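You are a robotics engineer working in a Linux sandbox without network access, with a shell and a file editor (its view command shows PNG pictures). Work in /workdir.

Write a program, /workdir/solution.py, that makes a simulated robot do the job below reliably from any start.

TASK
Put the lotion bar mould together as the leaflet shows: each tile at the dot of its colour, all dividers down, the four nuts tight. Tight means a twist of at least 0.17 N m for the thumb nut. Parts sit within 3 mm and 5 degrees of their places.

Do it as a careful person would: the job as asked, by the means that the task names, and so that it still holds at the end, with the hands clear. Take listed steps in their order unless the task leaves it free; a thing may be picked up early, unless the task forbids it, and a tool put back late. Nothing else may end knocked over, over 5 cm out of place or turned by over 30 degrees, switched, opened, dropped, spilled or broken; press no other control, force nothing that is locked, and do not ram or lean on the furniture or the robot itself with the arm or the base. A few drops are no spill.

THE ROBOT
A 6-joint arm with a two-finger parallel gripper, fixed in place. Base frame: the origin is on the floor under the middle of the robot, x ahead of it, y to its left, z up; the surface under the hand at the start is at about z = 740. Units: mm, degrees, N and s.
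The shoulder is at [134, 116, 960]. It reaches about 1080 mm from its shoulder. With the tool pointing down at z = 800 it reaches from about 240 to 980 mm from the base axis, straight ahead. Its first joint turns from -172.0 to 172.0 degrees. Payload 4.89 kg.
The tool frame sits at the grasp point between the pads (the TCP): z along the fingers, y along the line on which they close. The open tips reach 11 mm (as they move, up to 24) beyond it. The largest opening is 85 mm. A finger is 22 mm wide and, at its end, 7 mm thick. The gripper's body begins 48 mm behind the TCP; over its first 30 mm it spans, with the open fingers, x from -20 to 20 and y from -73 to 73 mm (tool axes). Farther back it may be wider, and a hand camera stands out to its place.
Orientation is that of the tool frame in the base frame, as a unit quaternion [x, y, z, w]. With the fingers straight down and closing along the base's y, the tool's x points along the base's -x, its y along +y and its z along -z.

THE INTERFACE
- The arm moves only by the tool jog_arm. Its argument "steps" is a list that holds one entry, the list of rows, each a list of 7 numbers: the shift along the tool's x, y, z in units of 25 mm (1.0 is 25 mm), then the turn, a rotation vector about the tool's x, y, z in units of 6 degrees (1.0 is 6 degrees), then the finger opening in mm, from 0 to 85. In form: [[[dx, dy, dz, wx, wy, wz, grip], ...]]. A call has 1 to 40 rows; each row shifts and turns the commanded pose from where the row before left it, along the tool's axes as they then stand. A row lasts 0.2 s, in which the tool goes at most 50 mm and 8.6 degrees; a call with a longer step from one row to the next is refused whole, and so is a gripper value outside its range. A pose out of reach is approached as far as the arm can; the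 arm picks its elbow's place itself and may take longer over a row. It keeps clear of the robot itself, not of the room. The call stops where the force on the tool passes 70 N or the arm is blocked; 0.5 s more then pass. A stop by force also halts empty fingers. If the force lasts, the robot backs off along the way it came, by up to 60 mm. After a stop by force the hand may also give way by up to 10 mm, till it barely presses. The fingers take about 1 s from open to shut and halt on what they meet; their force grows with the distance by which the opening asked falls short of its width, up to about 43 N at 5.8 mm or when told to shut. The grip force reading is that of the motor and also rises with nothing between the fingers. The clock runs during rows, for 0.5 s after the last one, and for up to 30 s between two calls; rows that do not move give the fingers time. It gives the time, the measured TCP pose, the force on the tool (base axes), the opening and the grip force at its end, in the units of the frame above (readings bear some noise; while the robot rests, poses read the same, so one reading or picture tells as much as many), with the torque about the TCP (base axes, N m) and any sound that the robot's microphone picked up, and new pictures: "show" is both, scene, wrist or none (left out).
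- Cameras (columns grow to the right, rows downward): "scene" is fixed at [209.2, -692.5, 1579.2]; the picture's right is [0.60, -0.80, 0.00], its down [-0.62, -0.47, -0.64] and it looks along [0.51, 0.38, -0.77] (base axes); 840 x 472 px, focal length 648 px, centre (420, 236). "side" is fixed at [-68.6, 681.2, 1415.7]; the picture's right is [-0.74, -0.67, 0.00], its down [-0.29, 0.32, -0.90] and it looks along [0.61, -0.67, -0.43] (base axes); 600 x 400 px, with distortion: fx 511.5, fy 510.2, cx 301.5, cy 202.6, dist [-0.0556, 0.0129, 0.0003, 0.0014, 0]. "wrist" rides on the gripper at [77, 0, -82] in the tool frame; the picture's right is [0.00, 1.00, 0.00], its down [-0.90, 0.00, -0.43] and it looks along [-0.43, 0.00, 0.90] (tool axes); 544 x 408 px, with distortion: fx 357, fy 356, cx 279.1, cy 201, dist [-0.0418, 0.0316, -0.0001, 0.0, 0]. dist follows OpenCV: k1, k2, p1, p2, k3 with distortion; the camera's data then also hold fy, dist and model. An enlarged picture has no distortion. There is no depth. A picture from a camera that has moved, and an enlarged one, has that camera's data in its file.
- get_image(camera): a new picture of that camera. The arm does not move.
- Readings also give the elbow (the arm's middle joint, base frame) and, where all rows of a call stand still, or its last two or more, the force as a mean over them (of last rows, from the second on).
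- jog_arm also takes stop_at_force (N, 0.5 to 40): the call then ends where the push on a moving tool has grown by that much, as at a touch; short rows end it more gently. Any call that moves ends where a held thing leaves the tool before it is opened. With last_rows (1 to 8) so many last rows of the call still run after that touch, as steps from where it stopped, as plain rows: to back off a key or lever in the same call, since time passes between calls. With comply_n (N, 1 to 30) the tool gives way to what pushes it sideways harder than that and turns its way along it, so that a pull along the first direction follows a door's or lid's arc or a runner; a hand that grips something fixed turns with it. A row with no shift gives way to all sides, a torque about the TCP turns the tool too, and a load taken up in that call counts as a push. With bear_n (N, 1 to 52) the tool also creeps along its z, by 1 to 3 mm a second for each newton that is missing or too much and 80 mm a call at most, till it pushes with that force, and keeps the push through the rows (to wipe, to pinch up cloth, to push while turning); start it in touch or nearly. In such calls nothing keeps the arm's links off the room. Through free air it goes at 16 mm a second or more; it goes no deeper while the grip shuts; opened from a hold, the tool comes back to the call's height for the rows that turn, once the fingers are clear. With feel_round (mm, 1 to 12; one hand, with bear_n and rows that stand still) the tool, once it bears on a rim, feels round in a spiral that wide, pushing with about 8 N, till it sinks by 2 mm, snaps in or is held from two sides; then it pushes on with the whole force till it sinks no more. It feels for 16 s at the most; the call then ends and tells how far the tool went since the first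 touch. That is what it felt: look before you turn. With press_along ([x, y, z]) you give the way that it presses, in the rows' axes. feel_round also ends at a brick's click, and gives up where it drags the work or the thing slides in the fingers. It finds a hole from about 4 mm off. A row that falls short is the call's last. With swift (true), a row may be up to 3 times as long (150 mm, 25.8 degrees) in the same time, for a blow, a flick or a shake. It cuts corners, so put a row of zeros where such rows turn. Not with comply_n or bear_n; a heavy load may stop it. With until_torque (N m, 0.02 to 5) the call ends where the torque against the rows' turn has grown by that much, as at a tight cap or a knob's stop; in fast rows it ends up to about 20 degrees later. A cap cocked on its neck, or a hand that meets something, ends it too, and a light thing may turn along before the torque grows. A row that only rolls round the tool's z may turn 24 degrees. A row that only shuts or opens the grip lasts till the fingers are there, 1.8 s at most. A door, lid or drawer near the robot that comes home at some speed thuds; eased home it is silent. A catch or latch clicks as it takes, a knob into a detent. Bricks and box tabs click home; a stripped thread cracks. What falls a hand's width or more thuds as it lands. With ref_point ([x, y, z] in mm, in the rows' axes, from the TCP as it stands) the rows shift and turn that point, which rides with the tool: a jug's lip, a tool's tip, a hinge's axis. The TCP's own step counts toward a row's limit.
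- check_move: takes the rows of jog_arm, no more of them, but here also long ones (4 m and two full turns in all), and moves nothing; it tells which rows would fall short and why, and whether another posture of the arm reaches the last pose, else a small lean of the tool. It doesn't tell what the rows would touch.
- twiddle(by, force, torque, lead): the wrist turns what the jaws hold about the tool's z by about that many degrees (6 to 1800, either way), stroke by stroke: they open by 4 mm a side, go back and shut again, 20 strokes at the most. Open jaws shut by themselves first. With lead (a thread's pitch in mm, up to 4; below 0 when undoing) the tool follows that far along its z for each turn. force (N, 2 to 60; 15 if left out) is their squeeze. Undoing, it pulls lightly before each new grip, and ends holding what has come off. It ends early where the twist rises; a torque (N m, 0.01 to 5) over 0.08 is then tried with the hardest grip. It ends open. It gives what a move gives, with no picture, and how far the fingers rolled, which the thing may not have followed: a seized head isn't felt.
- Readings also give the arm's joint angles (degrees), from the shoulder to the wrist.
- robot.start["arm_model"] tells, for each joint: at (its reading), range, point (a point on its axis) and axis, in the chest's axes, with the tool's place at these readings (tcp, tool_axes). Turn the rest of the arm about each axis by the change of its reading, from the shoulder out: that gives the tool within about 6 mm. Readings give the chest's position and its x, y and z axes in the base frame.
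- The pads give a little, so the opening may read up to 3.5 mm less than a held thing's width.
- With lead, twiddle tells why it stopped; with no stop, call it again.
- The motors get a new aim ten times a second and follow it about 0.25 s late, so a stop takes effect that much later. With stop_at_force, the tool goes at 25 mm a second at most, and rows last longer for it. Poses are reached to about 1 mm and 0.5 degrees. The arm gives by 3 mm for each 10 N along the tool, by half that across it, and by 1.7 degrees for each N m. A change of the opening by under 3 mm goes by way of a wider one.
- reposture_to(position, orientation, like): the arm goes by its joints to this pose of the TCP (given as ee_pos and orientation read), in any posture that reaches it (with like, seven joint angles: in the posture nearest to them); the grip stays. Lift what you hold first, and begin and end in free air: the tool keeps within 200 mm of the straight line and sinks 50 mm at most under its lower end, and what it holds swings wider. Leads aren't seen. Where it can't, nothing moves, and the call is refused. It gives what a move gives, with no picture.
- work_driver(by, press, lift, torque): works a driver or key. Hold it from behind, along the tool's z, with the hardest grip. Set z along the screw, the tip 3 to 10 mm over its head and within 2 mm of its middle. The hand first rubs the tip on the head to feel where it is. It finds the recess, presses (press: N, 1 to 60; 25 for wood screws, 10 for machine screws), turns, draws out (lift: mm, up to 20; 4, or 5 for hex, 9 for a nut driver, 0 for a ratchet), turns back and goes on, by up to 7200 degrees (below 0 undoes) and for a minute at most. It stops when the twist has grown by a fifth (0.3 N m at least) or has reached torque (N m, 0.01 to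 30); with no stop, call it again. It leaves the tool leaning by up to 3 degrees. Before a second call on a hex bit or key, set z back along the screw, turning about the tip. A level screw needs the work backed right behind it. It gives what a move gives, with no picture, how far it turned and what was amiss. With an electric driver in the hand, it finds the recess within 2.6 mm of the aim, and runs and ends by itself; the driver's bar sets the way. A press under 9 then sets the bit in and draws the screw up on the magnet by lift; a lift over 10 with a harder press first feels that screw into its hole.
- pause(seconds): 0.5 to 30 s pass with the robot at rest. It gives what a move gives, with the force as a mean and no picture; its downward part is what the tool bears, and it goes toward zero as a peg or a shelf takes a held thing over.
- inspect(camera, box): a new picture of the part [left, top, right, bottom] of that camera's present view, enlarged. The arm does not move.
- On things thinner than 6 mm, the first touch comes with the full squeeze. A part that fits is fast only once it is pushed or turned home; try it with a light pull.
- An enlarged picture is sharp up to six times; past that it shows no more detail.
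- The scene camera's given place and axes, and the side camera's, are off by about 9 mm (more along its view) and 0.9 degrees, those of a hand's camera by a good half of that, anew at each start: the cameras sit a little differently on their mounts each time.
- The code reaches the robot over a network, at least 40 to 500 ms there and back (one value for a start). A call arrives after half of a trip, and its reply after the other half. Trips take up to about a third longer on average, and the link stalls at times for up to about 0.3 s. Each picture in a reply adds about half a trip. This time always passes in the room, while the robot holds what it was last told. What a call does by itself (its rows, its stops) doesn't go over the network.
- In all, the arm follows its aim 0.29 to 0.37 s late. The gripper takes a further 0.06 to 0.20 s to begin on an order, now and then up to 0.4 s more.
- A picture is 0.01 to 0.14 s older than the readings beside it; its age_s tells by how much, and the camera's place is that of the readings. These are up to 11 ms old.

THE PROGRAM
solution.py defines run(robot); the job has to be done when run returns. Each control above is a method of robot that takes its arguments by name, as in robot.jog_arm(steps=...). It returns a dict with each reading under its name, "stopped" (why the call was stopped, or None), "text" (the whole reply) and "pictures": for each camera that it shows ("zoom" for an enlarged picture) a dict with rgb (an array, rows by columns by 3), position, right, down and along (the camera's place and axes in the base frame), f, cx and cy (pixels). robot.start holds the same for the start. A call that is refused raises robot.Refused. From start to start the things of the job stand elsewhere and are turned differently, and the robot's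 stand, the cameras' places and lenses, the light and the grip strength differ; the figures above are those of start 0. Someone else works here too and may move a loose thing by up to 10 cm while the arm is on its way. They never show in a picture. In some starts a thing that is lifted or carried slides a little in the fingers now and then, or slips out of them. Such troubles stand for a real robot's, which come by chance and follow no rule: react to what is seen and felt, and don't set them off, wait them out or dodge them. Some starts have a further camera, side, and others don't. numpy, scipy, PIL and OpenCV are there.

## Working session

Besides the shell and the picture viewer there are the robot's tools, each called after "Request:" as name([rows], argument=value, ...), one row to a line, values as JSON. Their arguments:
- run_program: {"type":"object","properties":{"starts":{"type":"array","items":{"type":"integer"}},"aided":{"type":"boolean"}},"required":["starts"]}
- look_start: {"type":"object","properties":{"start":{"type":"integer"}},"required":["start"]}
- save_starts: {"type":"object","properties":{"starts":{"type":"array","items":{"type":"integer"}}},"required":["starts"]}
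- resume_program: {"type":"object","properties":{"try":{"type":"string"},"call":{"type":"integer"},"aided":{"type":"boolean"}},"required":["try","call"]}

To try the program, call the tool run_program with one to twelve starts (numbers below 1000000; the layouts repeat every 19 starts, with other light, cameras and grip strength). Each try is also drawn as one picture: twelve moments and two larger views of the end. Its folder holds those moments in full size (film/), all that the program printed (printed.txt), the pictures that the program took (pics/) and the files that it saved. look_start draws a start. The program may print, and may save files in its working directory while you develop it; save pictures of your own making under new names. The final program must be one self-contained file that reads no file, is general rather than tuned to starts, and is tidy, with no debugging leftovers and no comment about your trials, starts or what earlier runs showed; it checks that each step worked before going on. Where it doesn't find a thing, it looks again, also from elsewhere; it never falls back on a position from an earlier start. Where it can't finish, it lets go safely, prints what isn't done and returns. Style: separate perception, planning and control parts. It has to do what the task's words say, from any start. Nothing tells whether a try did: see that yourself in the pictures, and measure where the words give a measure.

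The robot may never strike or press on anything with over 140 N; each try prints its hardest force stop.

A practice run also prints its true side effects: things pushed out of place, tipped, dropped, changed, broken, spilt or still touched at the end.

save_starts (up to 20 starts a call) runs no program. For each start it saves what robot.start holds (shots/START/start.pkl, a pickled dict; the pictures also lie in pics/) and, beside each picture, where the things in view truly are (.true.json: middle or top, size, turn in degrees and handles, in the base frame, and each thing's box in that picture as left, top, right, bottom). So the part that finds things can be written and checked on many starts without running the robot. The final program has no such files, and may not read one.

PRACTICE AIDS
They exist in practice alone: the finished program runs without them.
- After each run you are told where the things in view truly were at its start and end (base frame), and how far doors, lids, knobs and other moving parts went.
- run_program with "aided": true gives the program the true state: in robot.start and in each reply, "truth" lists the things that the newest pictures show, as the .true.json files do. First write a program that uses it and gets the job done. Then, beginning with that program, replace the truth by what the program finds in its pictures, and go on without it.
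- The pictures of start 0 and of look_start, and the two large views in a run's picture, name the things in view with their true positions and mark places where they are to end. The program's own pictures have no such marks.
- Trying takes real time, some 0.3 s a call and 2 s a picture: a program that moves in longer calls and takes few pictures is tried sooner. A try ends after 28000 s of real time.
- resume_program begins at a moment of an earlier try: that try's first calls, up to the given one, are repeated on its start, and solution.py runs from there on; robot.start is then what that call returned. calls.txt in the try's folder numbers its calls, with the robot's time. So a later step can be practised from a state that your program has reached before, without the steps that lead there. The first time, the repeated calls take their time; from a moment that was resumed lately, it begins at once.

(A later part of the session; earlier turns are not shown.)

Request:
run_program(starts=[43,52,42,56,44,46,53,54,55,50,41,40])

```text
start 43: the program ran to its end; ended at 1317 s after 534 calls; force stops 0; side effects: none; picture: runs/015_start43/film.png
truly, at the start (base frame, mm): mould base middle [583.0, -198.0, 766.0], turned -90.0 degrees; purple stamp tile middle [517.0, -452.0, 754.0], turned -83.0 degrees; yellow stamp tile middle [527.0, -527.0, 754.0], turned -83.0 degrees; blue stamp tile middle [537.0, -601.0, 754.0], turned -83.0 degrees; green stamp tile middle [596.0, -477.0, 754.0], turned -83.0 degrees; pink stamp tile middle [606.0, -557.0, 754.0], turned -83.0 degrees; grooved wall middle [713.0, -185.0, 756.0], turned 83.0 degrees; grooved wall middle [775.0, 204.0, 750.0], turned 114.0 degrees; divider plate middle [678.0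, -411.0, 772.0], turned -83.0 degrees; divider plate middle [683.0, -449.0, 772.0], turned -83.0 degrees; divider plate middle [688.0, -487.0, 772.0], turned -83.0 degrees; divider plate middle [693.0, -524.0, 772.0], turned -83.0 degrees; divider plate middle [698.0, -562.0, 772.0], turned -83.0 degrees; divider plate middle [703.0, -600.0, 772.0], turned -83.0 degrees; thumb nut middle [521.0, 151.0, 762.0], turned -180.0 degrees; thumb nut middle [581.0, 151.0, 762.0], turned -180.0 degrees
truly, at the end (base frame, mm): mould base middle [583.0, -198.0, 766.0], turned -90.0 degrees; purple stamp tile middle [583.0, -235.0, 753.0], turned -90.0 degrees; yellow stamp tile middle [582.0, -124.0, 753.0], turned -90.0 degrees; blue stamp tile middle [582.0, -272.0, 753.0], turned -90.0 degrees; green stamp tile middle [583.0, -199.0, 753.0], turned -90.0 degrees; pink stamp tile middle [582.0, -162.0, 753.0], turned -90.0 degrees; grooved wall middle [621.0, -199.0, 764.0], turned 90.0 degrees; grooved wall middle [544.0, -198.0, 764.0], turned -91.0 degrees; divider plate middle [422.0, -158.0, 763.0], turned -150.0 degrees; divider plate middle [582.0, -291.0, 771.0], turned -90.0 degrees; divider plate middle [583.0, -254.0, 771.0], turned -90.0 degrees; divider plate middle [582.0, -217.0, 771.0], turned -90.0 degrees; divider plate middle [583.0, -180.0, 771.0], turned -90.0 degrees; divider plate middle [583.0, -143.0, 771.0], turned -91.0 degrees; thumb nut middle [521.0, 150.0, 762.0], turned -180.0 degrees; thumb nut middle [581.0, 151.0, 762.0], turned -180.0 degrees
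blue tile: it is no longer where it was seen
near wall: a move ended early: stopped in row 8: the held thing left the tool; the commanded pose is now the measured one
divider 1: it does not go in
divider 6: there is no room to look at a part
divider 6: there is no room to look at a part
divider 6: there is no room to look at a part
divider 6: there is no room to look at a part
divider 6: there is no room to look at a part
divider 6: there is no room to look at a part
divider 6: there is no room to look at a part
Stopped: the divider 6 could not be fitted.
Not fitted: divider 6, nut 1, nut 2, nut 3, nut 4.

start 52: the program ran to its end; ended at 1473 s after 666 calls; force stops 0; side effects: none; picture: runs/015_start52/film.png
truly, at the start (base frame, mm): mould base middle [683.0, -248.0, 766.0], turned -90.0 degrees; purple stamp tile middle [637.0, -465.0, 754.0], turned -95.0 degrees; yellow stamp tile middle [630.0, -540.0, 754.0], turned -95.0 degrees; blue stamp tile middle [623.0, -615.0, 754.0], turned -95.0 degrees; green stamp tile middle [708.0, -507.0, 754.0], turned -95.0 degrees; pink stamp tile middle [698.0, -655.0, 754.0], turned 82.0 degrees; grooved wall middle [723.0, -41.0, 765.0], turned 0.0 degrees; grooved wall middle [967.0, 163.0, 756.0], turned -123.0 degrees; divider plate middle [803.0, -460.0, 772.0], turned -95.0 degrees; divider plate middle [799.0, -498.0, 772.0], turned -95.0 degrees; divider plate middle [796.0, -536.0, 772.0], turned -95.0 degrees; divider plate middle [792.0, -574.0, 772.0], turned -95.0 degrees; divider plate middle [789.0, -612.0, 772.0], turned -95.0 degrees; divider plate middle [786.0, -650.0, 772.0], turned -95.0 degrees; thumb nut middle [633.0, 103.0, 762.0], turned -180.0 degrees; thumb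 nut middle [693.0, 103.0, 762.0], turned -180.0 degrees
truly, at the end (base frame, mm): mould base middle [683.0, -248.0, 766.0], turned -90.0 degrees; purple stamp tile middle [683.0, -285.0, 753.0], turned -90.0 degrees; yellow stamp tile middle [683.0, -174.0, 753.0], turned -90.0 degrees; blue stamp tile middle [683.0, -322.0, 753.0], turned -90.0 degrees; green stamp tile middle [683.0, -248.0, 753.0], turned -90.0 degrees; pink stamp tile middle [682.0, -210.0, 753.0], turned 90.0 degrees; grooved wall middle [721.0, -248.0, 764.0], turned 90.0 degrees; grooved wall middle [644.0, -247.0, 764.0], turned -90.0 degrees; divider plate middle [683.0, -340.0, 771.0], turned -90.0 degrees; divider plate middle [683.0, -303.0, 771.0], turned -90.0 degrees; divider plate middle [487.0, -161.0, 742.0], turned -120.0 degrees; divider plate middle [682.0, -266.0, 771.0], turned -90.0 degrees; divider plate middle [683.0, -192.0, 771.0], turned -90.0 degrees; divider plate middle [682.0, -229.0, 771.0], turned -90.0 degrees; thumb nut middle [633.0, 103.0, 762.0], turned -180.0 degrees; thumb nut middle [693.0, 103.0, 762.0], turned -180.0 degrees
blue tile: the fingers did not shut on it as planned
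pink tile: a move ended early: stopped in row 26: the held thing left the tool; the commanded pose is now the measured one
divider 3: it does not go in
divider 4: a move ended early: stopped in row 7: the held thing left the tool; the commanded pose is now the measured one
divider 4: it does not go in
divider 4: there is no way to take hold of it
divider 5: there is no way to take hold of it
divider 5: there is no way to take hold of it
divider 5: there is no way to take hold of it
divider 5: there is no way to take hold of it
divider 5: there is no way to take hold of it
divider 6: there is no way to take hold of it
divider 6: there is no way to take hold of it
divider 6: there is no way to take hold of it
divider 6: there is no way to take hold of it
divider 6: there is no way to take hold of it
divider 6: there is no way to take hold of it
divider 6: there is no way to take hold of it
Stopped: the divider 6 could not be fitted.
Not fitted: divider 6, nut 1, nut 2, nut 3, nut 4.

start 42: the program ran to its end; ended at 3039 s after 1494 calls; force stops 0; side effects: none; picture: runs/015_start42/film.png
truly, at the start (base frame, mm): mould base middle [583.0, -298.0, 766.0], turned -90.0 degrees; purple stamp tile middle [535.0, -504.0, 754.0], turned -92.0 degrees; yellow stamp tile middle [533.0, -579.0, 754.0], turned -92.0 degrees; blue stamp tile middle [531.0, -654.0, 754.0], turned -92.0 degrees; green stamp tile middle [609.0, -541.0, 754.0], turned -92.0 degrees; pink stamp tile middle [649.0, -717.0, 751.0], turned 101.0 degrees; grooved wall middle [623.0, -92.0, 765.0], turned 0.0 degrees; grooved wall middle [623.0, -27.0, 765.0], turned 0.0 degrees; divider plate middle [701.0, -489.0, 772.0], turned -92.0 degrees; divider plate middle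 [700.0, -527.0, 772.0], turned -92.0 degrees; divider plate middle [699.0, -565.0, 772.0], turned -92.0 degrees; divider plate middle [698.0, -603.0, 772.0], turned -92.0 degrees; divider plate middle [697.0, -641.0, 772.0], turned -92.0 degrees; divider plate middle [696.0, -679.0, 772.0], turned -92.0 degrees; thumb nut middle [436.0, -22.0, 753.0], turned 94.0 degrees; thumb nut middle [593.0, 52.0, 762.0], turned 180.0 degrees
truly, at the end (base frame, mm): mould base middle [583.0, -298.0, 766.0], turned -90.0 degrees; purple stamp tile middle [583.0, -335.0, 753.0], turned -90.0 degrees; yellow stamp tile middle [582.0, -224.0, 753.0], turned -90.0 degrees; blue stamp tile middle [583.0, -372.0, 753.0], turned -90.0 degrees; green stamp tile middle [583.0, -298.0, 753.0], turned -90.0 degrees; pink stamp tile middle [583.0, -261.0, 753.0], turned 90.0 degrees; grooved wall middle [621.0, -298.0, 764.0], turned 90.0 degrees; grooved wall middle [544.0, -298.0, 764.0], turned -90.0 degrees; divider plate middle [583.0, -391.0, 771.0], turned -91.0 degrees; divider plate middle [583.0, -353.0, 771.0], turned -90.0 degrees; divider plate middle [582.0, -317.0, 771.0], turned -90.0 degrees; divider plate middle [582.0, -280.0, 771.0], turned -91.0 degrees; divider plate middle [582.0, -243.0, 771.0], turned -90.0 degrees; divider plate middle [582.0, -206.0, 771.0], turned -90.0 degrees; thumb nut middle [436.0, -22.0, 753.0], turned 94.0 degrees; thumb nut middle [544.0, -407.0, 794.0], turned 84.0 degrees
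nut 4: no yellow nut was found
nut 4: no yellow nut was found
nut 4: no yellow nut was found
nut 4: no yellow nut was found
nut 4: no yellow nut was found
nut 4: no yellow nut was found
nut 4: no yellow nut was found
Stopped: the nut 4 could not be fitted.
Not fitted: nut 4.

start 56: the program ran to its end; ended at 1628 s after 508 calls; force stops 0; side effects: none; picture: runs/015_start56/film.png
truly, at the start (base frame, mm): mould base middle [583.0, -198.0, 766.0], turned -90.0 degrees; purple stamp tile middle [533.0, -403.0, 754.0], turned -90.0 degrees; yellow stamp tile middle [533.0, -478.0, 754.0], turned -90.0 degrees; blue stamp tile middle [533.0, -553.0, 754.0], turned -90.0 degrees; green stamp tile middle [608.0, -438.0, 754.0], turned -90.0 degrees; pink stamp tile middle [610.0, -611.0, 752.0], turned -24.0 degrees; grooved wall middle [620.0, 0.0, 765.0], turned 4.0 degrees; grooved wall middle [615.0, 65.0, 765.0], turned 4.0 degrees; divider plate middle [698.0, -383.0, 772.0], turned -90.0 degrees; divider plate middle [698.0, -421.0, 772.0], turned -90.0 degrees; divider plate middle [698.0, -459.0, 772.0], turned -90.0 degrees; divider plate middle [698.0, -497.0, 772.0], turned -90.0 degrees; divider plate middle [698.0, -535.0, 772.0], turned -90.0 degrees; divider plate middle [698.0, -573.0, 772.0], turned -90.0 degrees; thumb nut middle [520.0, 137.0, 762.0], turned -176.0 degrees; thumb nut middle [579.0, 142.0, 762.0], turned -176.0 degrees
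truly, at the end (base frame, mm): mould base middle [583.0, -197.0, 766.0], turned -90.0 degrees; purple stamp tile middle [583.0, -234.0, 753.0], turned -90.0 degrees; yellow stamp tile middle [583.0, -123.0, 753.0], turned -90.0 degrees; blue stamp tile middle [583.0, -271.0, 753.0], turned -90.0 degrees; green stamp tile middle [583.0, -197.0, 753.0], turned -90.0 degrees; pink stamp tile middle [583.0, -160.0, 753.0], turned -90.0 degrees; grooved wall middle [621.0, -197.0, 764.0], turned 91.0 degrees; grooved wall middle [544.0, -197.0, 764.0], turned -90.0 degrees; divider plate middle [583.0, -290.0, 771.0], turned -91.0 degrees; divider plate middle [583.0, -253.0, 771.0], turned -90.0 degrees; divider plate middle [582.0, -216.0, 771.0], turned -90.0 degrees; divider plate middle [582.0, -179.0, 771.0], turned -90.0 degrees; divider plate middle [582.0, -141.0, 771.0], turned -90.0 degrees; divider plate middle [582.0, -105.0, 771.0], turned -90.0 degrees; thumb nut middle [622.0, -306.0, 794.0], turned 162.0 degrees; thumb nut middle [544.0, -306.0, 794.0], turned 76.0 degrees
The mould is assembled.

start 44: the program ran to its end; ended at 1986 s after 513 calls; force stops 0; side effects: none; picture: runs/015_start44/film.png
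truly, at the start (base frame, mm): mould base middle [683.0, -198.0, 766.0], turned -90.0 degrees; purple stamp tile middle [631.0, -427.0, 754.0], turned -91.0 degrees; yellow stamp tile middle [630.0, -502.0, 754.0], turned -91.0 degrees; blue stamp tile middle [628.0, -577.0, 754.0], turned -91.0 degrees; green stamp tile middle [705.0, -464.0, 754.0], turned -91.0 degrees; pink stamp tile middle [704.0, -544.0, 754.0], turned -91.0 degrees; grooved wall middle [811.0, -127.0, 762.0], turned -86.0 degrees; grooved wall middle [723.0, 73.0, 765.0], turned 0.0 degrees; divider plate middle [797.0, -411.0, 772.0], turned -91.0 degrees; divider plate middle [796.0, -449.0, 772.0], turned -91.0 degrees; divider plate middle [795.0, -487.0, 772.0], turned -91.0 degrees; divider plate middle [794.0, -525.0, 772.0], turned -91.0 degrees; divider plate middle [793.0, -563.0, 772.0], turned -91.0 degrees; divider plate middle [792.0, -601.0, 772.0], turned -91.0 degrees; thumb nut middle [633.0, 152.0, 762.0], turned 180.0 degrees; thumb nut middle [693.0, 152.0, 762.0], turned 180.0 degrees
truly, at the end (base frame, mm): mould base middle [683.0, -198.0, 766.0], turned -90.0 degrees; purple stamp tile middle [682.0, -235.0, 753.0], turned -90.0 degrees; yellow stamp tile middle [683.0, -124.0, 753.0], turned -90.0 degrees; blue stamp tile middle [683.0, -272.0, 753.0], turned -89.0 degrees; green stamp tile middle [682.0, -198.0, 753.0], turned -89.0 degrees; pink stamp tile middle [682.0, -161.0, 753.0], turned -90.0 degrees; grooved wall middle [721.0, -198.0, 764.0], turned 90.0 degrees; grooved wall middle [644.0, -198.0, 764.0], turned -90.0 degrees; divider plate middle [682.0, -290.0, 771.0], turned -90.0 degrees; divider plate middle [682.0, -253.0, 771.0], turned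 -90.0 degrees; divider plate middle [682.0, -216.0, 771.0], turned -90.0 degrees; divider plate middle [684.0, -179.0, 771.0], turned -90.0 degrees; divider plate middle [682.0, -142.0, 771.0], turned -90.0 degrees; divider plate middle [683.0, -105.0, 771.0], turned -89.0 degrees; thumb nut middle [645.0, -308.0, 819.0], turned 0.0 degrees; thumb nut middle [643.0, -307.0, 794.0], turned 154.0 degrees
nut 1: the nut does not get tight
nut 1: a move ended early: stopped in row 4: the held thing left the tool; the commanded pose is now the measured one
nut 1: the nut does not get tight
nut 1: there is no way to take hold of it
nut 1: there is no way to take hold of it
nut 1: there is no way to take hold of it
nut 1: there is no way to take hold of it
Stopped: the nut 1 could not be fitted.
Not fitted: nut 1, nut 2, nut 3, nut 4.

start 46: the program ran to its end; ended at 2338 s after 1137 calls; force stops 0; side effects: none; picture: runs/015_start46/film.png
truly, at the start (base frame, mm): mould base middle [583.0, -98.0, 766.0], turned -90.0 degrees; purple stamp tile middle [526.0, -303.0, 754.0], turned -91.0 degrees; yellow stamp tile middle [525.0, -378.0, 754.0], turned -91.0 degrees; blue stamp tile middle [524.0, -453.0, 754.0], turned -91.0 degrees; green stamp tile middle [601.0, -339.0, 754.0], turned -91.0 degrees; pink stamp tile middle [604.0, -446.0, 754.0], turned -65.0 degrees; grooved wall middle [620.0, 98.0, 765.0], turned 3.0 degrees; grooved wall middle [757.0, 170.0, 765.0], turned 176.0 degrees; divider plate middle [692.0, -285.0, 772.0], turned -91.0 degrees; divider plate middle [691.0, -323.0, 772.0], turned -91.0 degrees; divider plate middle [690.0, -361.0, 772.0], turned -91.0 degrees; divider plate middle [690.0, -399.0, 772.0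], turned -91.0 degrees; divider plate middle [689.0, -437.0, 772.0], turned -91.0 degrees; divider plate middle [689.0, -475.0, 772.0], turned -91.0 degrees; thumb nut middle [417.0, 177.0, 753.0], turned 125.0 degrees; thumb nut middle [583.0, 240.0, 762.0], turned -177.0 degrees
truly, at the end (base frame, mm): mould base middle [582.0, -98.0, 766.0], turned -90.0 degrees; purple stamp tile middle [583.0, -134.0, 753.0], turned -90.0 degrees; yellow stamp tile middle [583.0, -24.0, 753.0], turned -90.0 degrees; blue stamp tile middle [582.0, -172.0, 753.0], turned -90.0 degrees; green stamp tile middle [583.0, -97.0, 753.0], turned -90.0 degrees; pink stamp tile middle [583.0, -61.0, 753.0], turned -91.0 degrees; grooved wall middle [621.0, -98.0, 764.0], turned 90.0 degrees; grooved wall middle [544.0, -97.0, 764.0], turned -90.0 degrees; divider plate middle [582.0, -190.0, 771.0], turned -91.0 degrees; divider plate middle [422.0, -99.0, 763.0], turned -150.0 degrees; divider plate middle [583.0, -152.0, 771.0], turned -91.0 degrees; divider plate middle [582.0, -116.0, 771.0], turned -91.0 degrees; divider plate middle [583.0, -79.0, 771.0], turned -91.0 degrees; divider plate middle [583.0, -42.0, 771.0], turned -91.0 degrees; thumb nut middle [417.0, 177.0, 753.0], turned 125.0 degrees; thumb nut middle [583.0, 240.0, 762.0], turned -177.0 degrees
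near wall: it does not go in
near wall: no clear path was found
divider 2: it does not go in
divider 6: no white divider was found
divider 6: no white divider was found
divider 6: no white divider was found
divider 6: no white divider was found
divider 6: no white divider was found
divider 6: no white divider was found
divider 6: no white divider was found
Stopped: the divider 6 could not be fitted.
Not fitted: divider 6, nut 1, nut 2, nut 3, nut 4.

start 53: the program ran to its end; ended at 2212 s after 1184 calls; force stops 0; side effects: none; picture: runs/015_start53/film.png
truly, at the start (base frame, mm): mould base middle [633.0, -198.0, 766.0], turned -90.0 degrees; purple stamp tile middle [582.0, -415.0, 754.0], turned -88.0 degrees; yellow stamp tile middle [584.0, -490.0, 754.0], turned -88.0 degrees; blue stamp tile middle [586.0, -565.0, 754.0], turned -88.0 degrees; green stamp tile middle [658.0, -448.0, 754.0], turned -88.0 degrees; pink stamp tile middle [680.0, -579.0, 754.0], turned 169.0 degrees; grooved wall middle [674.0, -7.0, 765.0], turned 0.0 degrees; grooved wall middle [852.0, 54.0, 763.0], turned -5.0 degrees; divider plate middle [747.0, -390.0, 772.0], turned -88.0 degrees; divider plate middle [748.0, -428.0, 772.0], turned -88.0 degrees; divider plate middle [749.0, -466.0, 772.0], turned -88.0 degrees; divider plate middle [750.0, -504.0, 772.0], turned -88.0 degrees; divider plate middle [751.0, -542.0, 772.0], turned -88.0 degrees; divider plate middle [752.0, -580.0, 772.0], turned -88.0 degrees; thumb nut middle [584.0, 137.0, 762.0], turned -180.0 degrees; thumb nut middle [644.0, 137.0, 762.0], turned -180.0 degrees
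truly, at the end (base frame, mm): mould base middle [633.0, -198.0, 766.0], turned -90.0 degrees; purple stamp tile middle [633.0, -235.0, 753.0], turned -90.0 degrees; yellow stamp tile middle [633.0, -124.0, 753.0], turned -91.0 degrees; blue stamp tile middle [633.0, -272.0, 753.0], turned -90.0 degrees; green stamp tile middle [633.0, -198.0, 753.0], turned -90.0 degrees; pink stamp tile middle [633.0, -161.0, 753.0], turned 90.0 degrees; grooved wall middle [672.0, -198.0, 764.0], turned 90.0 degrees; grooved wall middle [594.0, -197.0, 764.0], turned -90.0 degrees; divider plate middle [633.0, -290.0, 771.0], turned -90.0 degrees; divider plate middle [475.0, -161.0, 763.0], turned -150.0 degrees; divider plate middle [633.0, -254.0, 771.0], turned -91.0 degrees; divider plate middle [634.0, -216.0, 771.0], turned -90.0 degrees; divider plate middle [633.0, -179.0, 771.0], turned -91.0 degrees; divider plate middle [633.0, -142.0, 771.0], turned -91.0 degrees; thumb nut middle [584.0, 137.0, 762.0], turned -180.0 degrees; thumb nut middle [644.0, 137.0, 762.0], turned -180.0 degrees
blue tile: it is no longer where it was seen
blue tile: there is no way to take hold of it
yellow tile: a move ended early: stopped in row 25: the held thing left the tool; the commanded pose is now the measured one
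divider 2: it does not go in
divider 3: a move ended early: stopped in row 8: the held thing left the tool; the commanded pose is now the measured one
divider 6: no white divider was found
divider 6: no white divider was found
divider 6: no white divider was found
divider 6: no white divider was found
divider 6: no white divider was found
divider 6: no white divider was found
divider 6: no white divider was found
Stopped: the divider 6 could not be fitted.
Not fitted: divider 6, nut 1, nut 2, nut 3, nut 4.

start 54: the program ran to its end; ended at 1717 s after 529 calls; force stops 0; side effects: none; picture: runs/015_start54/film.png
truly, at the start (base frame, mm): mould base middle [683.0, -148.0, 766.0], turned -90.0 degrees; purple stamp tile middle [630.0, -363.0, 754.0], turned -87.0 degrees; yellow stamp tile middle [472.0, -365.0, 745.0], turned 18.0 degrees; blue stamp tile middle [638.0, -513.0, 754.0], turned -87.0 degrees; green stamp tile middle [707.0, -394.0, 754.0], turned -87.0 degrees; pink stamp tile middle [711.0, -474.0, 754.0], turned -87.0 degrees; grooved wall middle [720.0, 59.0, 765.0], turned 4.0 degrees; grooved wall middle [890.0, 139.0, 763.0], turned -12.0 degrees; divider plate middle [793.0, -334.0, 772.0], turned -87.0 degrees; divider plate middle [796.0, -372.0, 772.0], turned -87.0 degrees; divider plate middle [798.0, -410.0, 772.0], turned -87.0 degrees; divider plate middle [800.0, -448.0, 772.0], turned -87.0 degrees; divider plate middle [802.0, -486.0, 772.0], turned -87.0 degrees; divider plate middle [804.0, -524.0, 772.0], turned -87.0 degrees; thumb nut middle [620.0, 196.0, 762.0], turned -176.0 degrees; thumb nut middle [680.0, 200.0, 762.0], turned -176.0 degrees
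truly, at the end (base frame, mm): mould base middle [683.0, -148.0, 766.0], turned -90.0 degrees; purple stamp tile middle [683.0, -185.0, 753.0], turned -90.0 degrees; yellow stamp tile middle [683.0, -74.0, 753.0], turned -91.0 degrees; blue stamp tile middle [683.0, -222.0, 753.0], turned -90.0 degrees; green stamp tile middle [683.0, -148.0, 753.0], turned -90.0 degrees; pink stamp tile middle [683.0, -111.0, 753.0], turned -90.0 degrees; grooved wall middle [721.0, -148.0, 764.0], turned 90.0 degrees; grooved wall middle [644.0, -147.0, 764.0], turned -90.0 degrees; divider plate middle [683.0, -240.0, 771.0], turned -90.0 degrees; divider plate middle [682.0, -203.0, 771.0], turned -90.0 degrees; divider plate middle [682.0, -166.0, 771.0], turned -91.0 degrees; divider plate middle [683.0, -129.0, 771.0], turned -91.0 degrees; divider plate middle [682.0, -92.0, 771.0], turned -91.0 degrees; divider plate middle [684.0, -56.0, 771.0], turned -91.0 degrees; thumb nut middle [722.0, -257.0, 794.0], turned 164.0 degrees; thumb nut middle [644.0, -257.0, 794.0], turned 163.0 degrees
The mould is assembled.

start 55: the program ran to its end; ended at 2303 s after 1122 calls; force stops 0; side effects: none; picture: runs/015_start55/film.png
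truly, at the start (base frame, mm): mould base middle [633.0, -198.0, 766.0], turned -90.0 degrees; purple stamp tile middle [577.0, -398.0, 754.0], turned -94.0 degrees; yellow stamp tile middle [572.0, -472.0, 754.0], turned -94.0 degrees; blue stamp tile middle [567.0, -547.0, 754.0], turned -94.0 degrees; green stamp tile middle [649.0, -437.0, 754.0], turned -94.0 degrees; pink stamp tile middle [644.0, -560.0, 754.0], turned -33.0 degrees; grooved wall middle [767.0, -122.0, 762.0], turned 87.0 degrees; grooved wall middle [661.0, 71.0, 765.0], turned -5.0 degrees; divider plate middle [742.0, -388.0, 772.0], turned -94.0 degrees; divider plate middle [740.0, -426.0, 772.0], turned -94.0 degrees; divider plate middle [738.0, -464.0, 772.0], turned -94.0 degrees; divider plate middle [735.0, -502.0, 772.0], turned -94.0 degrees; divider plate middle [733.0, -540.0, 772.0], turned -94.0 degrees; divider plate middle [730.0, -578.0, 772.0], turned -94.0 degrees; thumb nut middle [577.0, 157.0, 762.0], turned 175.0 degrees; thumb nut middle [637.0, 152.0, 762.0], turned 175.0 degrees
truly, at the end (base frame, mm): mould base middle [633.0, -198.0, 766.0], turned -90.0 degrees; purple stamp tile middle [633.0, -235.0, 753.0], turned -90.0 degrees; yellow stamp tile middle [633.0, -123.0, 753.0], turned -90.0 degrees; blue stamp tile middle [633.0, -272.0, 753.0], turned -90.0 degrees; green stamp tile middle [633.0, -198.0, 753.0], turned -90.0 degrees; pink stamp tile middle [633.0, -161.0, 753.0], turned -90.0 degrees; grooved wall middle [671.0, -198.0, 764.0], turned 90.0 degrees; grooved wall middle [594.0, -197.0, 764.0], turned -90.0 degrees; divider plate middle [632.0, -290.0, 771.0], turned -90.0 degrees; divider plate middle [632.0, -253.0, 771.0], turned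 -90.0 degrees; divider plate middle [632.0, -216.0, 771.0], turned -90.0 degrees; divider plate middle [632.0, -179.0, 771.0], turned -90.0 degrees; divider plate middle [473.0, -161.0, 763.0], turned -150.0 degrees; divider plate middle [631.0, -143.0, 771.0], turned -91.0 degrees; thumb nut middle [577.0, 157.0, 762.0], turned 175.0 degrees; thumb nut middle [637.0, 152.0, 762.0], turned 175.0 degrees
pink tile: a move ended early: stopped in row 9: the held thing left the tool; the commanded pose is now the measured one
divider 5: it does not go in
divider 6: no white divider was found
divider 6: no white divider was found
divider 6: no white divider was found
divider 6: no white divider was found
divider 6: no white divider was found
divider 6: no white divider was found
divider 6: no white divider was found
Stopped: the divider 6 could not be fitted.
Not fitted: divider 6, nut 1, nut 2, nut 3, nut 4.

start 50: the program ran to its end; ended at 1740 s after 548 calls; force stops 0; side effects: none; picture: runs/015_start50/film.png
truly, at the start (base frame, mm): mould base middle [583.0, -198.0, 766.0], turned -90.0 degrees; purple stamp tile middle [533.0, -417.0, 754.0], turned -92.0 degrees; yellow stamp tile middle [531.0, -492.0, 754.0], turned -92.0 degrees; blue stamp tile middle [528.0, -567.0, 754.0], turned -92.0 degrees; green stamp tile middle [607.0, -455.0, 754.0], turned -92.0 degrees; pink stamp tile middle [604.0, -535.0, 754.0], turned -92.0 degrees; grooved wall middle [838.0, 158.0, 756.0], turned -100.0 degrees; grooved wall middle [623.0, 73.0, 765.0], turned 0.0 degrees; divider plate middle [699.0, -403.0, 772.0], turned -92.0 degrees; divider plate middle [698.0, -441.0, 772.0], turned -92.0 degrees; divider plate middle [696.0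, -479.0, 772.0], turned -92.0 degrees; divider plate middle [695.0, -517.0, 772.0], turned -92.0 degrees; divider plate middle [693.0, -555.0, 772.0], turned -92.0 degrees; divider plate middle [692.0, -593.0, 772.0], turned -92.0 degrees; thumb nut middle [533.0, 152.0, 762.0], turned 180.0 degrees; thumb nut middle [593.0, 152.0, 762.0], turned 180.0 degrees
truly, at the end (base frame, mm): mould base middle [582.0, -198.0, 766.0], turned -90.0 degrees; purple stamp tile middle [581.0, -235.0, 753.0], turned -90.0 degrees; yellow stamp tile middle [581.0, -124.0, 753.0], turned -90.0 degrees; blue stamp tile middle [582.0, -272.0, 753.0], turned -90.0 degrees; green stamp tile middle [582.0, -198.0, 753.0], turned -90.0 degrees; pink stamp tile middle [582.0, -161.0, 753.0], turned -90.0 degrees; grooved wall middle [543.0, -199.0, 764.0], turned -90.0 degrees; grooved wall middle [620.0, -198.0, 764.0], turned 90.0 degrees; divider plate middle [581.0, -291.0, 771.0], turned -90.0 degrees; divider plate middle [581.0, -254.0, 771.0], turned -90.0 degrees; divider plate middle [581.0, -217.0, 771.0], turned -90.0 degrees; divider plate middle [582.0, -180.0, 771.0], turned -90.0 degrees; divider plate middle [581.0, -144.0, 771.0], turned -90.0 degrees; divider plate middle [582.0, -106.0, 771.0], turned -90.0 degrees; thumb nut middle [543.0, -89.0, 794.0], turned 157.0 degrees; thumb nut middle [621.0, -89.0, 794.0], turned 158.0 degrees
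purple tile: it has shifted too far in the fingers
The mould is assembled.

start 41: the program ran to its end; ended at 2206 s after 654 calls; force stops 0; side effects: none; picture: runs/015_start41/film.png
truly, at the start (base frame, mm): mould base middle [683.0, -198.0, 766.0], turned -90.0 degrees; purple stamp tile middle [629.0, -421.0, 754.0], turned -91.0 degrees; yellow stamp tile middle [628.0, -496.0, 754.0], turned -91.0 degrees; blue stamp tile middle [627.0, -571.0, 754.0], turned -91.0 degrees; green stamp tile middle [703.0, -457.0, 754.0], turned -91.0 degrees; pink stamp tile middle [709.0, -581.0, 754.0], turned -78.0 degrees; grooved wall middle [817.0, -169.0, 756.0], turned 90.0 degrees; grooved wall middle [723.0, 78.0, 765.0], turned 2.0 degrees; divider plate middle [794.0, -403.0, 772.0], turned -91.0 degrees; divider plate middle [793.0, -441.0, 772.0], turned -91.0 degrees; divider plate middle [793.0, -479.0, 772.0], turned -91.0 degrees; divider plate middle [792.0, -517.0, 772.0], turned -91.0 degrees; divider plate middle [792.0, -555.0, 772.0], turned -91.0 degrees; divider plate middle [791.0, -593.0, 772.0], turned -91.0 degrees; thumb nut middle [631.0, 154.0, 762.0], turned -178.0 degrees; thumb nut middle [691.0, 156.0, 762.0], turned -178.0 degrees
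truly, at the end (base frame, mm): mould base middle [683.0, -198.0, 766.0], turned -90.0 degrees; purple stamp tile middle [683.0, -235.0, 753.0], turned -89.0 degrees; yellow stamp tile middle [682.0, -124.0, 753.0], turned -89.0 degrees; blue stamp tile middle [683.0, -272.0, 753.0], turned -89.0 degrees; green stamp tile middle [683.0, -198.0, 753.0], turned -90.0 degrees; pink stamp tile middle [683.0, -161.0, 753.0], turned -89.0 degrees; grooved wall middle [721.0, -198.0, 764.0], turned 90.0 degrees; grooved wall middle [644.0, -198.0, 764.0], turned -90.0 degrees; divider plate middle [683.0, -291.0, 771.0], turned -89.0 degrees; divider plate middle [683.0, -254.0, 771.0], turned -90.0 degrees; divider plate middle [683.0, -217.0, 771.0], turned -90.0 degrees; divider plate middle [683.0, -180.0, 771.0], turned -90.0 degrees; divider plate middle [683.0, -143.0, 771.0], turned -89.0 degrees; divider plate middle [682.0, -106.0, 771.0], turned -89.0 degrees; thumb nut middle [722.0, -307.0, 794.0], turned 164.0 degrees; thumb nut middle [644.0, -307.0, 794.0], turned 163.0 degrees
divider 2: there is no way to take hold of it
divider 2: there is no way to take hold of it
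divider 3: there is no way to take hold of it
divider 3: there is no way to take hold of it
divider 3: there is no way to take hold of it
divider 4: there is no way to take hold of it
divider 4: the fingers did not shut on it as planned
divider 4: there is no way to take hold of it
divider 5: there is no way to take hold of it
divider 5: the fingers did not shut on it as planned
divider 5: there is no way to take hold of it
divider 6: there is no way to take hold of it
divider 6: there is no way to take hold of it
divider 6: there is no way to take hold of it
The mould is assembled.

start 40: the program ran to its end; ended at 1721 s after 527 calls; force stops 0; side effects: none; picture: runs/015_start40/film.png
truly, at the start (base frame, mm): mould base middle [583.0, -198.0, 766.0], turned -90.0 degrees; purple stamp tile middle [533.0, -403.0, 754.0], turned -90.0 degrees; yellow stamp tile middle [533.0, -478.0, 754.0], turned -90.0 degrees; blue stamp tile middle [533.0, -553.0, 754.0], turned -90.0 degrees; green stamp tile middle [608.0, -438.0, 754.0], turned -90.0 degrees; pink stamp tile middle [608.0, -518.0, 754.0], turned -90.0 degrees; grooved wall middle [616.0, 0.0, 765.0], turned 1.0 degrees; grooved wall middle [615.0, 65.0, 765.0], turned 1.0 degrees; divider plate middle [698.0, -383.0, 772.0], turned -90.0 degrees; divider plate middle [698.0, -421.0, 772.0], turned -90.0 degrees; divider plate middle [698.0, -459.0, 772.0], turned -90.0 degrees; divider plate middle [698.0, -497.0, 772.0], turned -90.0 degrees; divider plate middle [698.0, -535.0, 772.0], turned -90.0 degrees; divider plate middle [698.0, -573.0, 772.0], turned -90.0 degrees; thumb nut middle [524.0, 142.0, 762.0], turned -179.0 degrees; thumb nut middle [584.0, 143.0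, 762.0], turned -179.0 degrees
truly, at the end (base frame, mm): mould base middle [582.0, -198.0, 766.0], turned -90.0 degrees; purple stamp tile middle [582.0, -234.0, 753.0], turned -90.0 degrees; yellow stamp tile middle [582.0, -124.0, 753.0], turned -89.0 degrees; blue stamp tile middle [582.0, -272.0, 753.0], turned -89.0 degrees; green stamp tile middle [583.0, -197.0, 753.0], turned -89.0 degrees; pink stamp tile middle [582.0, -160.0, 753.0], turned -90.0 degrees; grooved wall middle [620.0, -197.0, 764.0], turned 90.0 degrees; grooved wall middle [544.0, -198.0, 764.0], turned -90.0 degrees; divider plate middle [581.0, -290.0, 771.0], turned -89.0 degrees; divider plate middle [582.0, -253.0, 771.0], turned -89.0 degrees; divider plate middle [581.0, -216.0, 771.0], turned -89.0 degrees; divider plate middle [581.0, -179.0, 771.0], turned -89.0 degrees; divider plate middle [582.0, -142.0, 771.0], turned -89.0 degrees; divider plate middle [581.0, -105.0, 771.0], turned -89.0 degrees; thumb nut middle [621.0, -307.0, 794.0], turned 162.0 degrees; thumb nut middle [543.0, -307.0, 794.0], turned 72.0 degrees
The mould is assembled.
```

```bash
cd /workdir; ls; ls runs | tail -20; wc -l dev/src/*.py; ls runs/015_start43 | head -30
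```

```text
dev
pics
runs
shots
solution.py
start0
007_start37
008_start0
009_start0
010_start0
011_start0
012_start0
013_start24
014_start39
015_start40
015_start41
015_start42
015_start43
015_start44
015_start46
015_start50
015_start52
015_start53
015_start54
015_start55
015_start56
  104 dev/src/a_geometry.py
  207 dev/src/b_models.py
  213 dev/src/c1_view.py
  102 dev/src/c2_fit.py
   74 dev/src/c3_table.py
  251 dev/src/c4_scene.py
  343 dev/src/d_planning.py
  113 dev/src/e_control.py
  372 dev/src/f_task.py
 1779 total
calls.txt
film
film.png
log.txt
p001.json
p001.png
p002.json
p002.png
p003.json
p003.png
p004.json
p004.png
p005.json
p005.png
p006.json
p006.png
p007.json
p007.png
p008.json
p008.png
p009.json
p009.png
p010.json
p010.png
p011.json
p011.png
p012.json
p012.png
p013.json
p013.png
```

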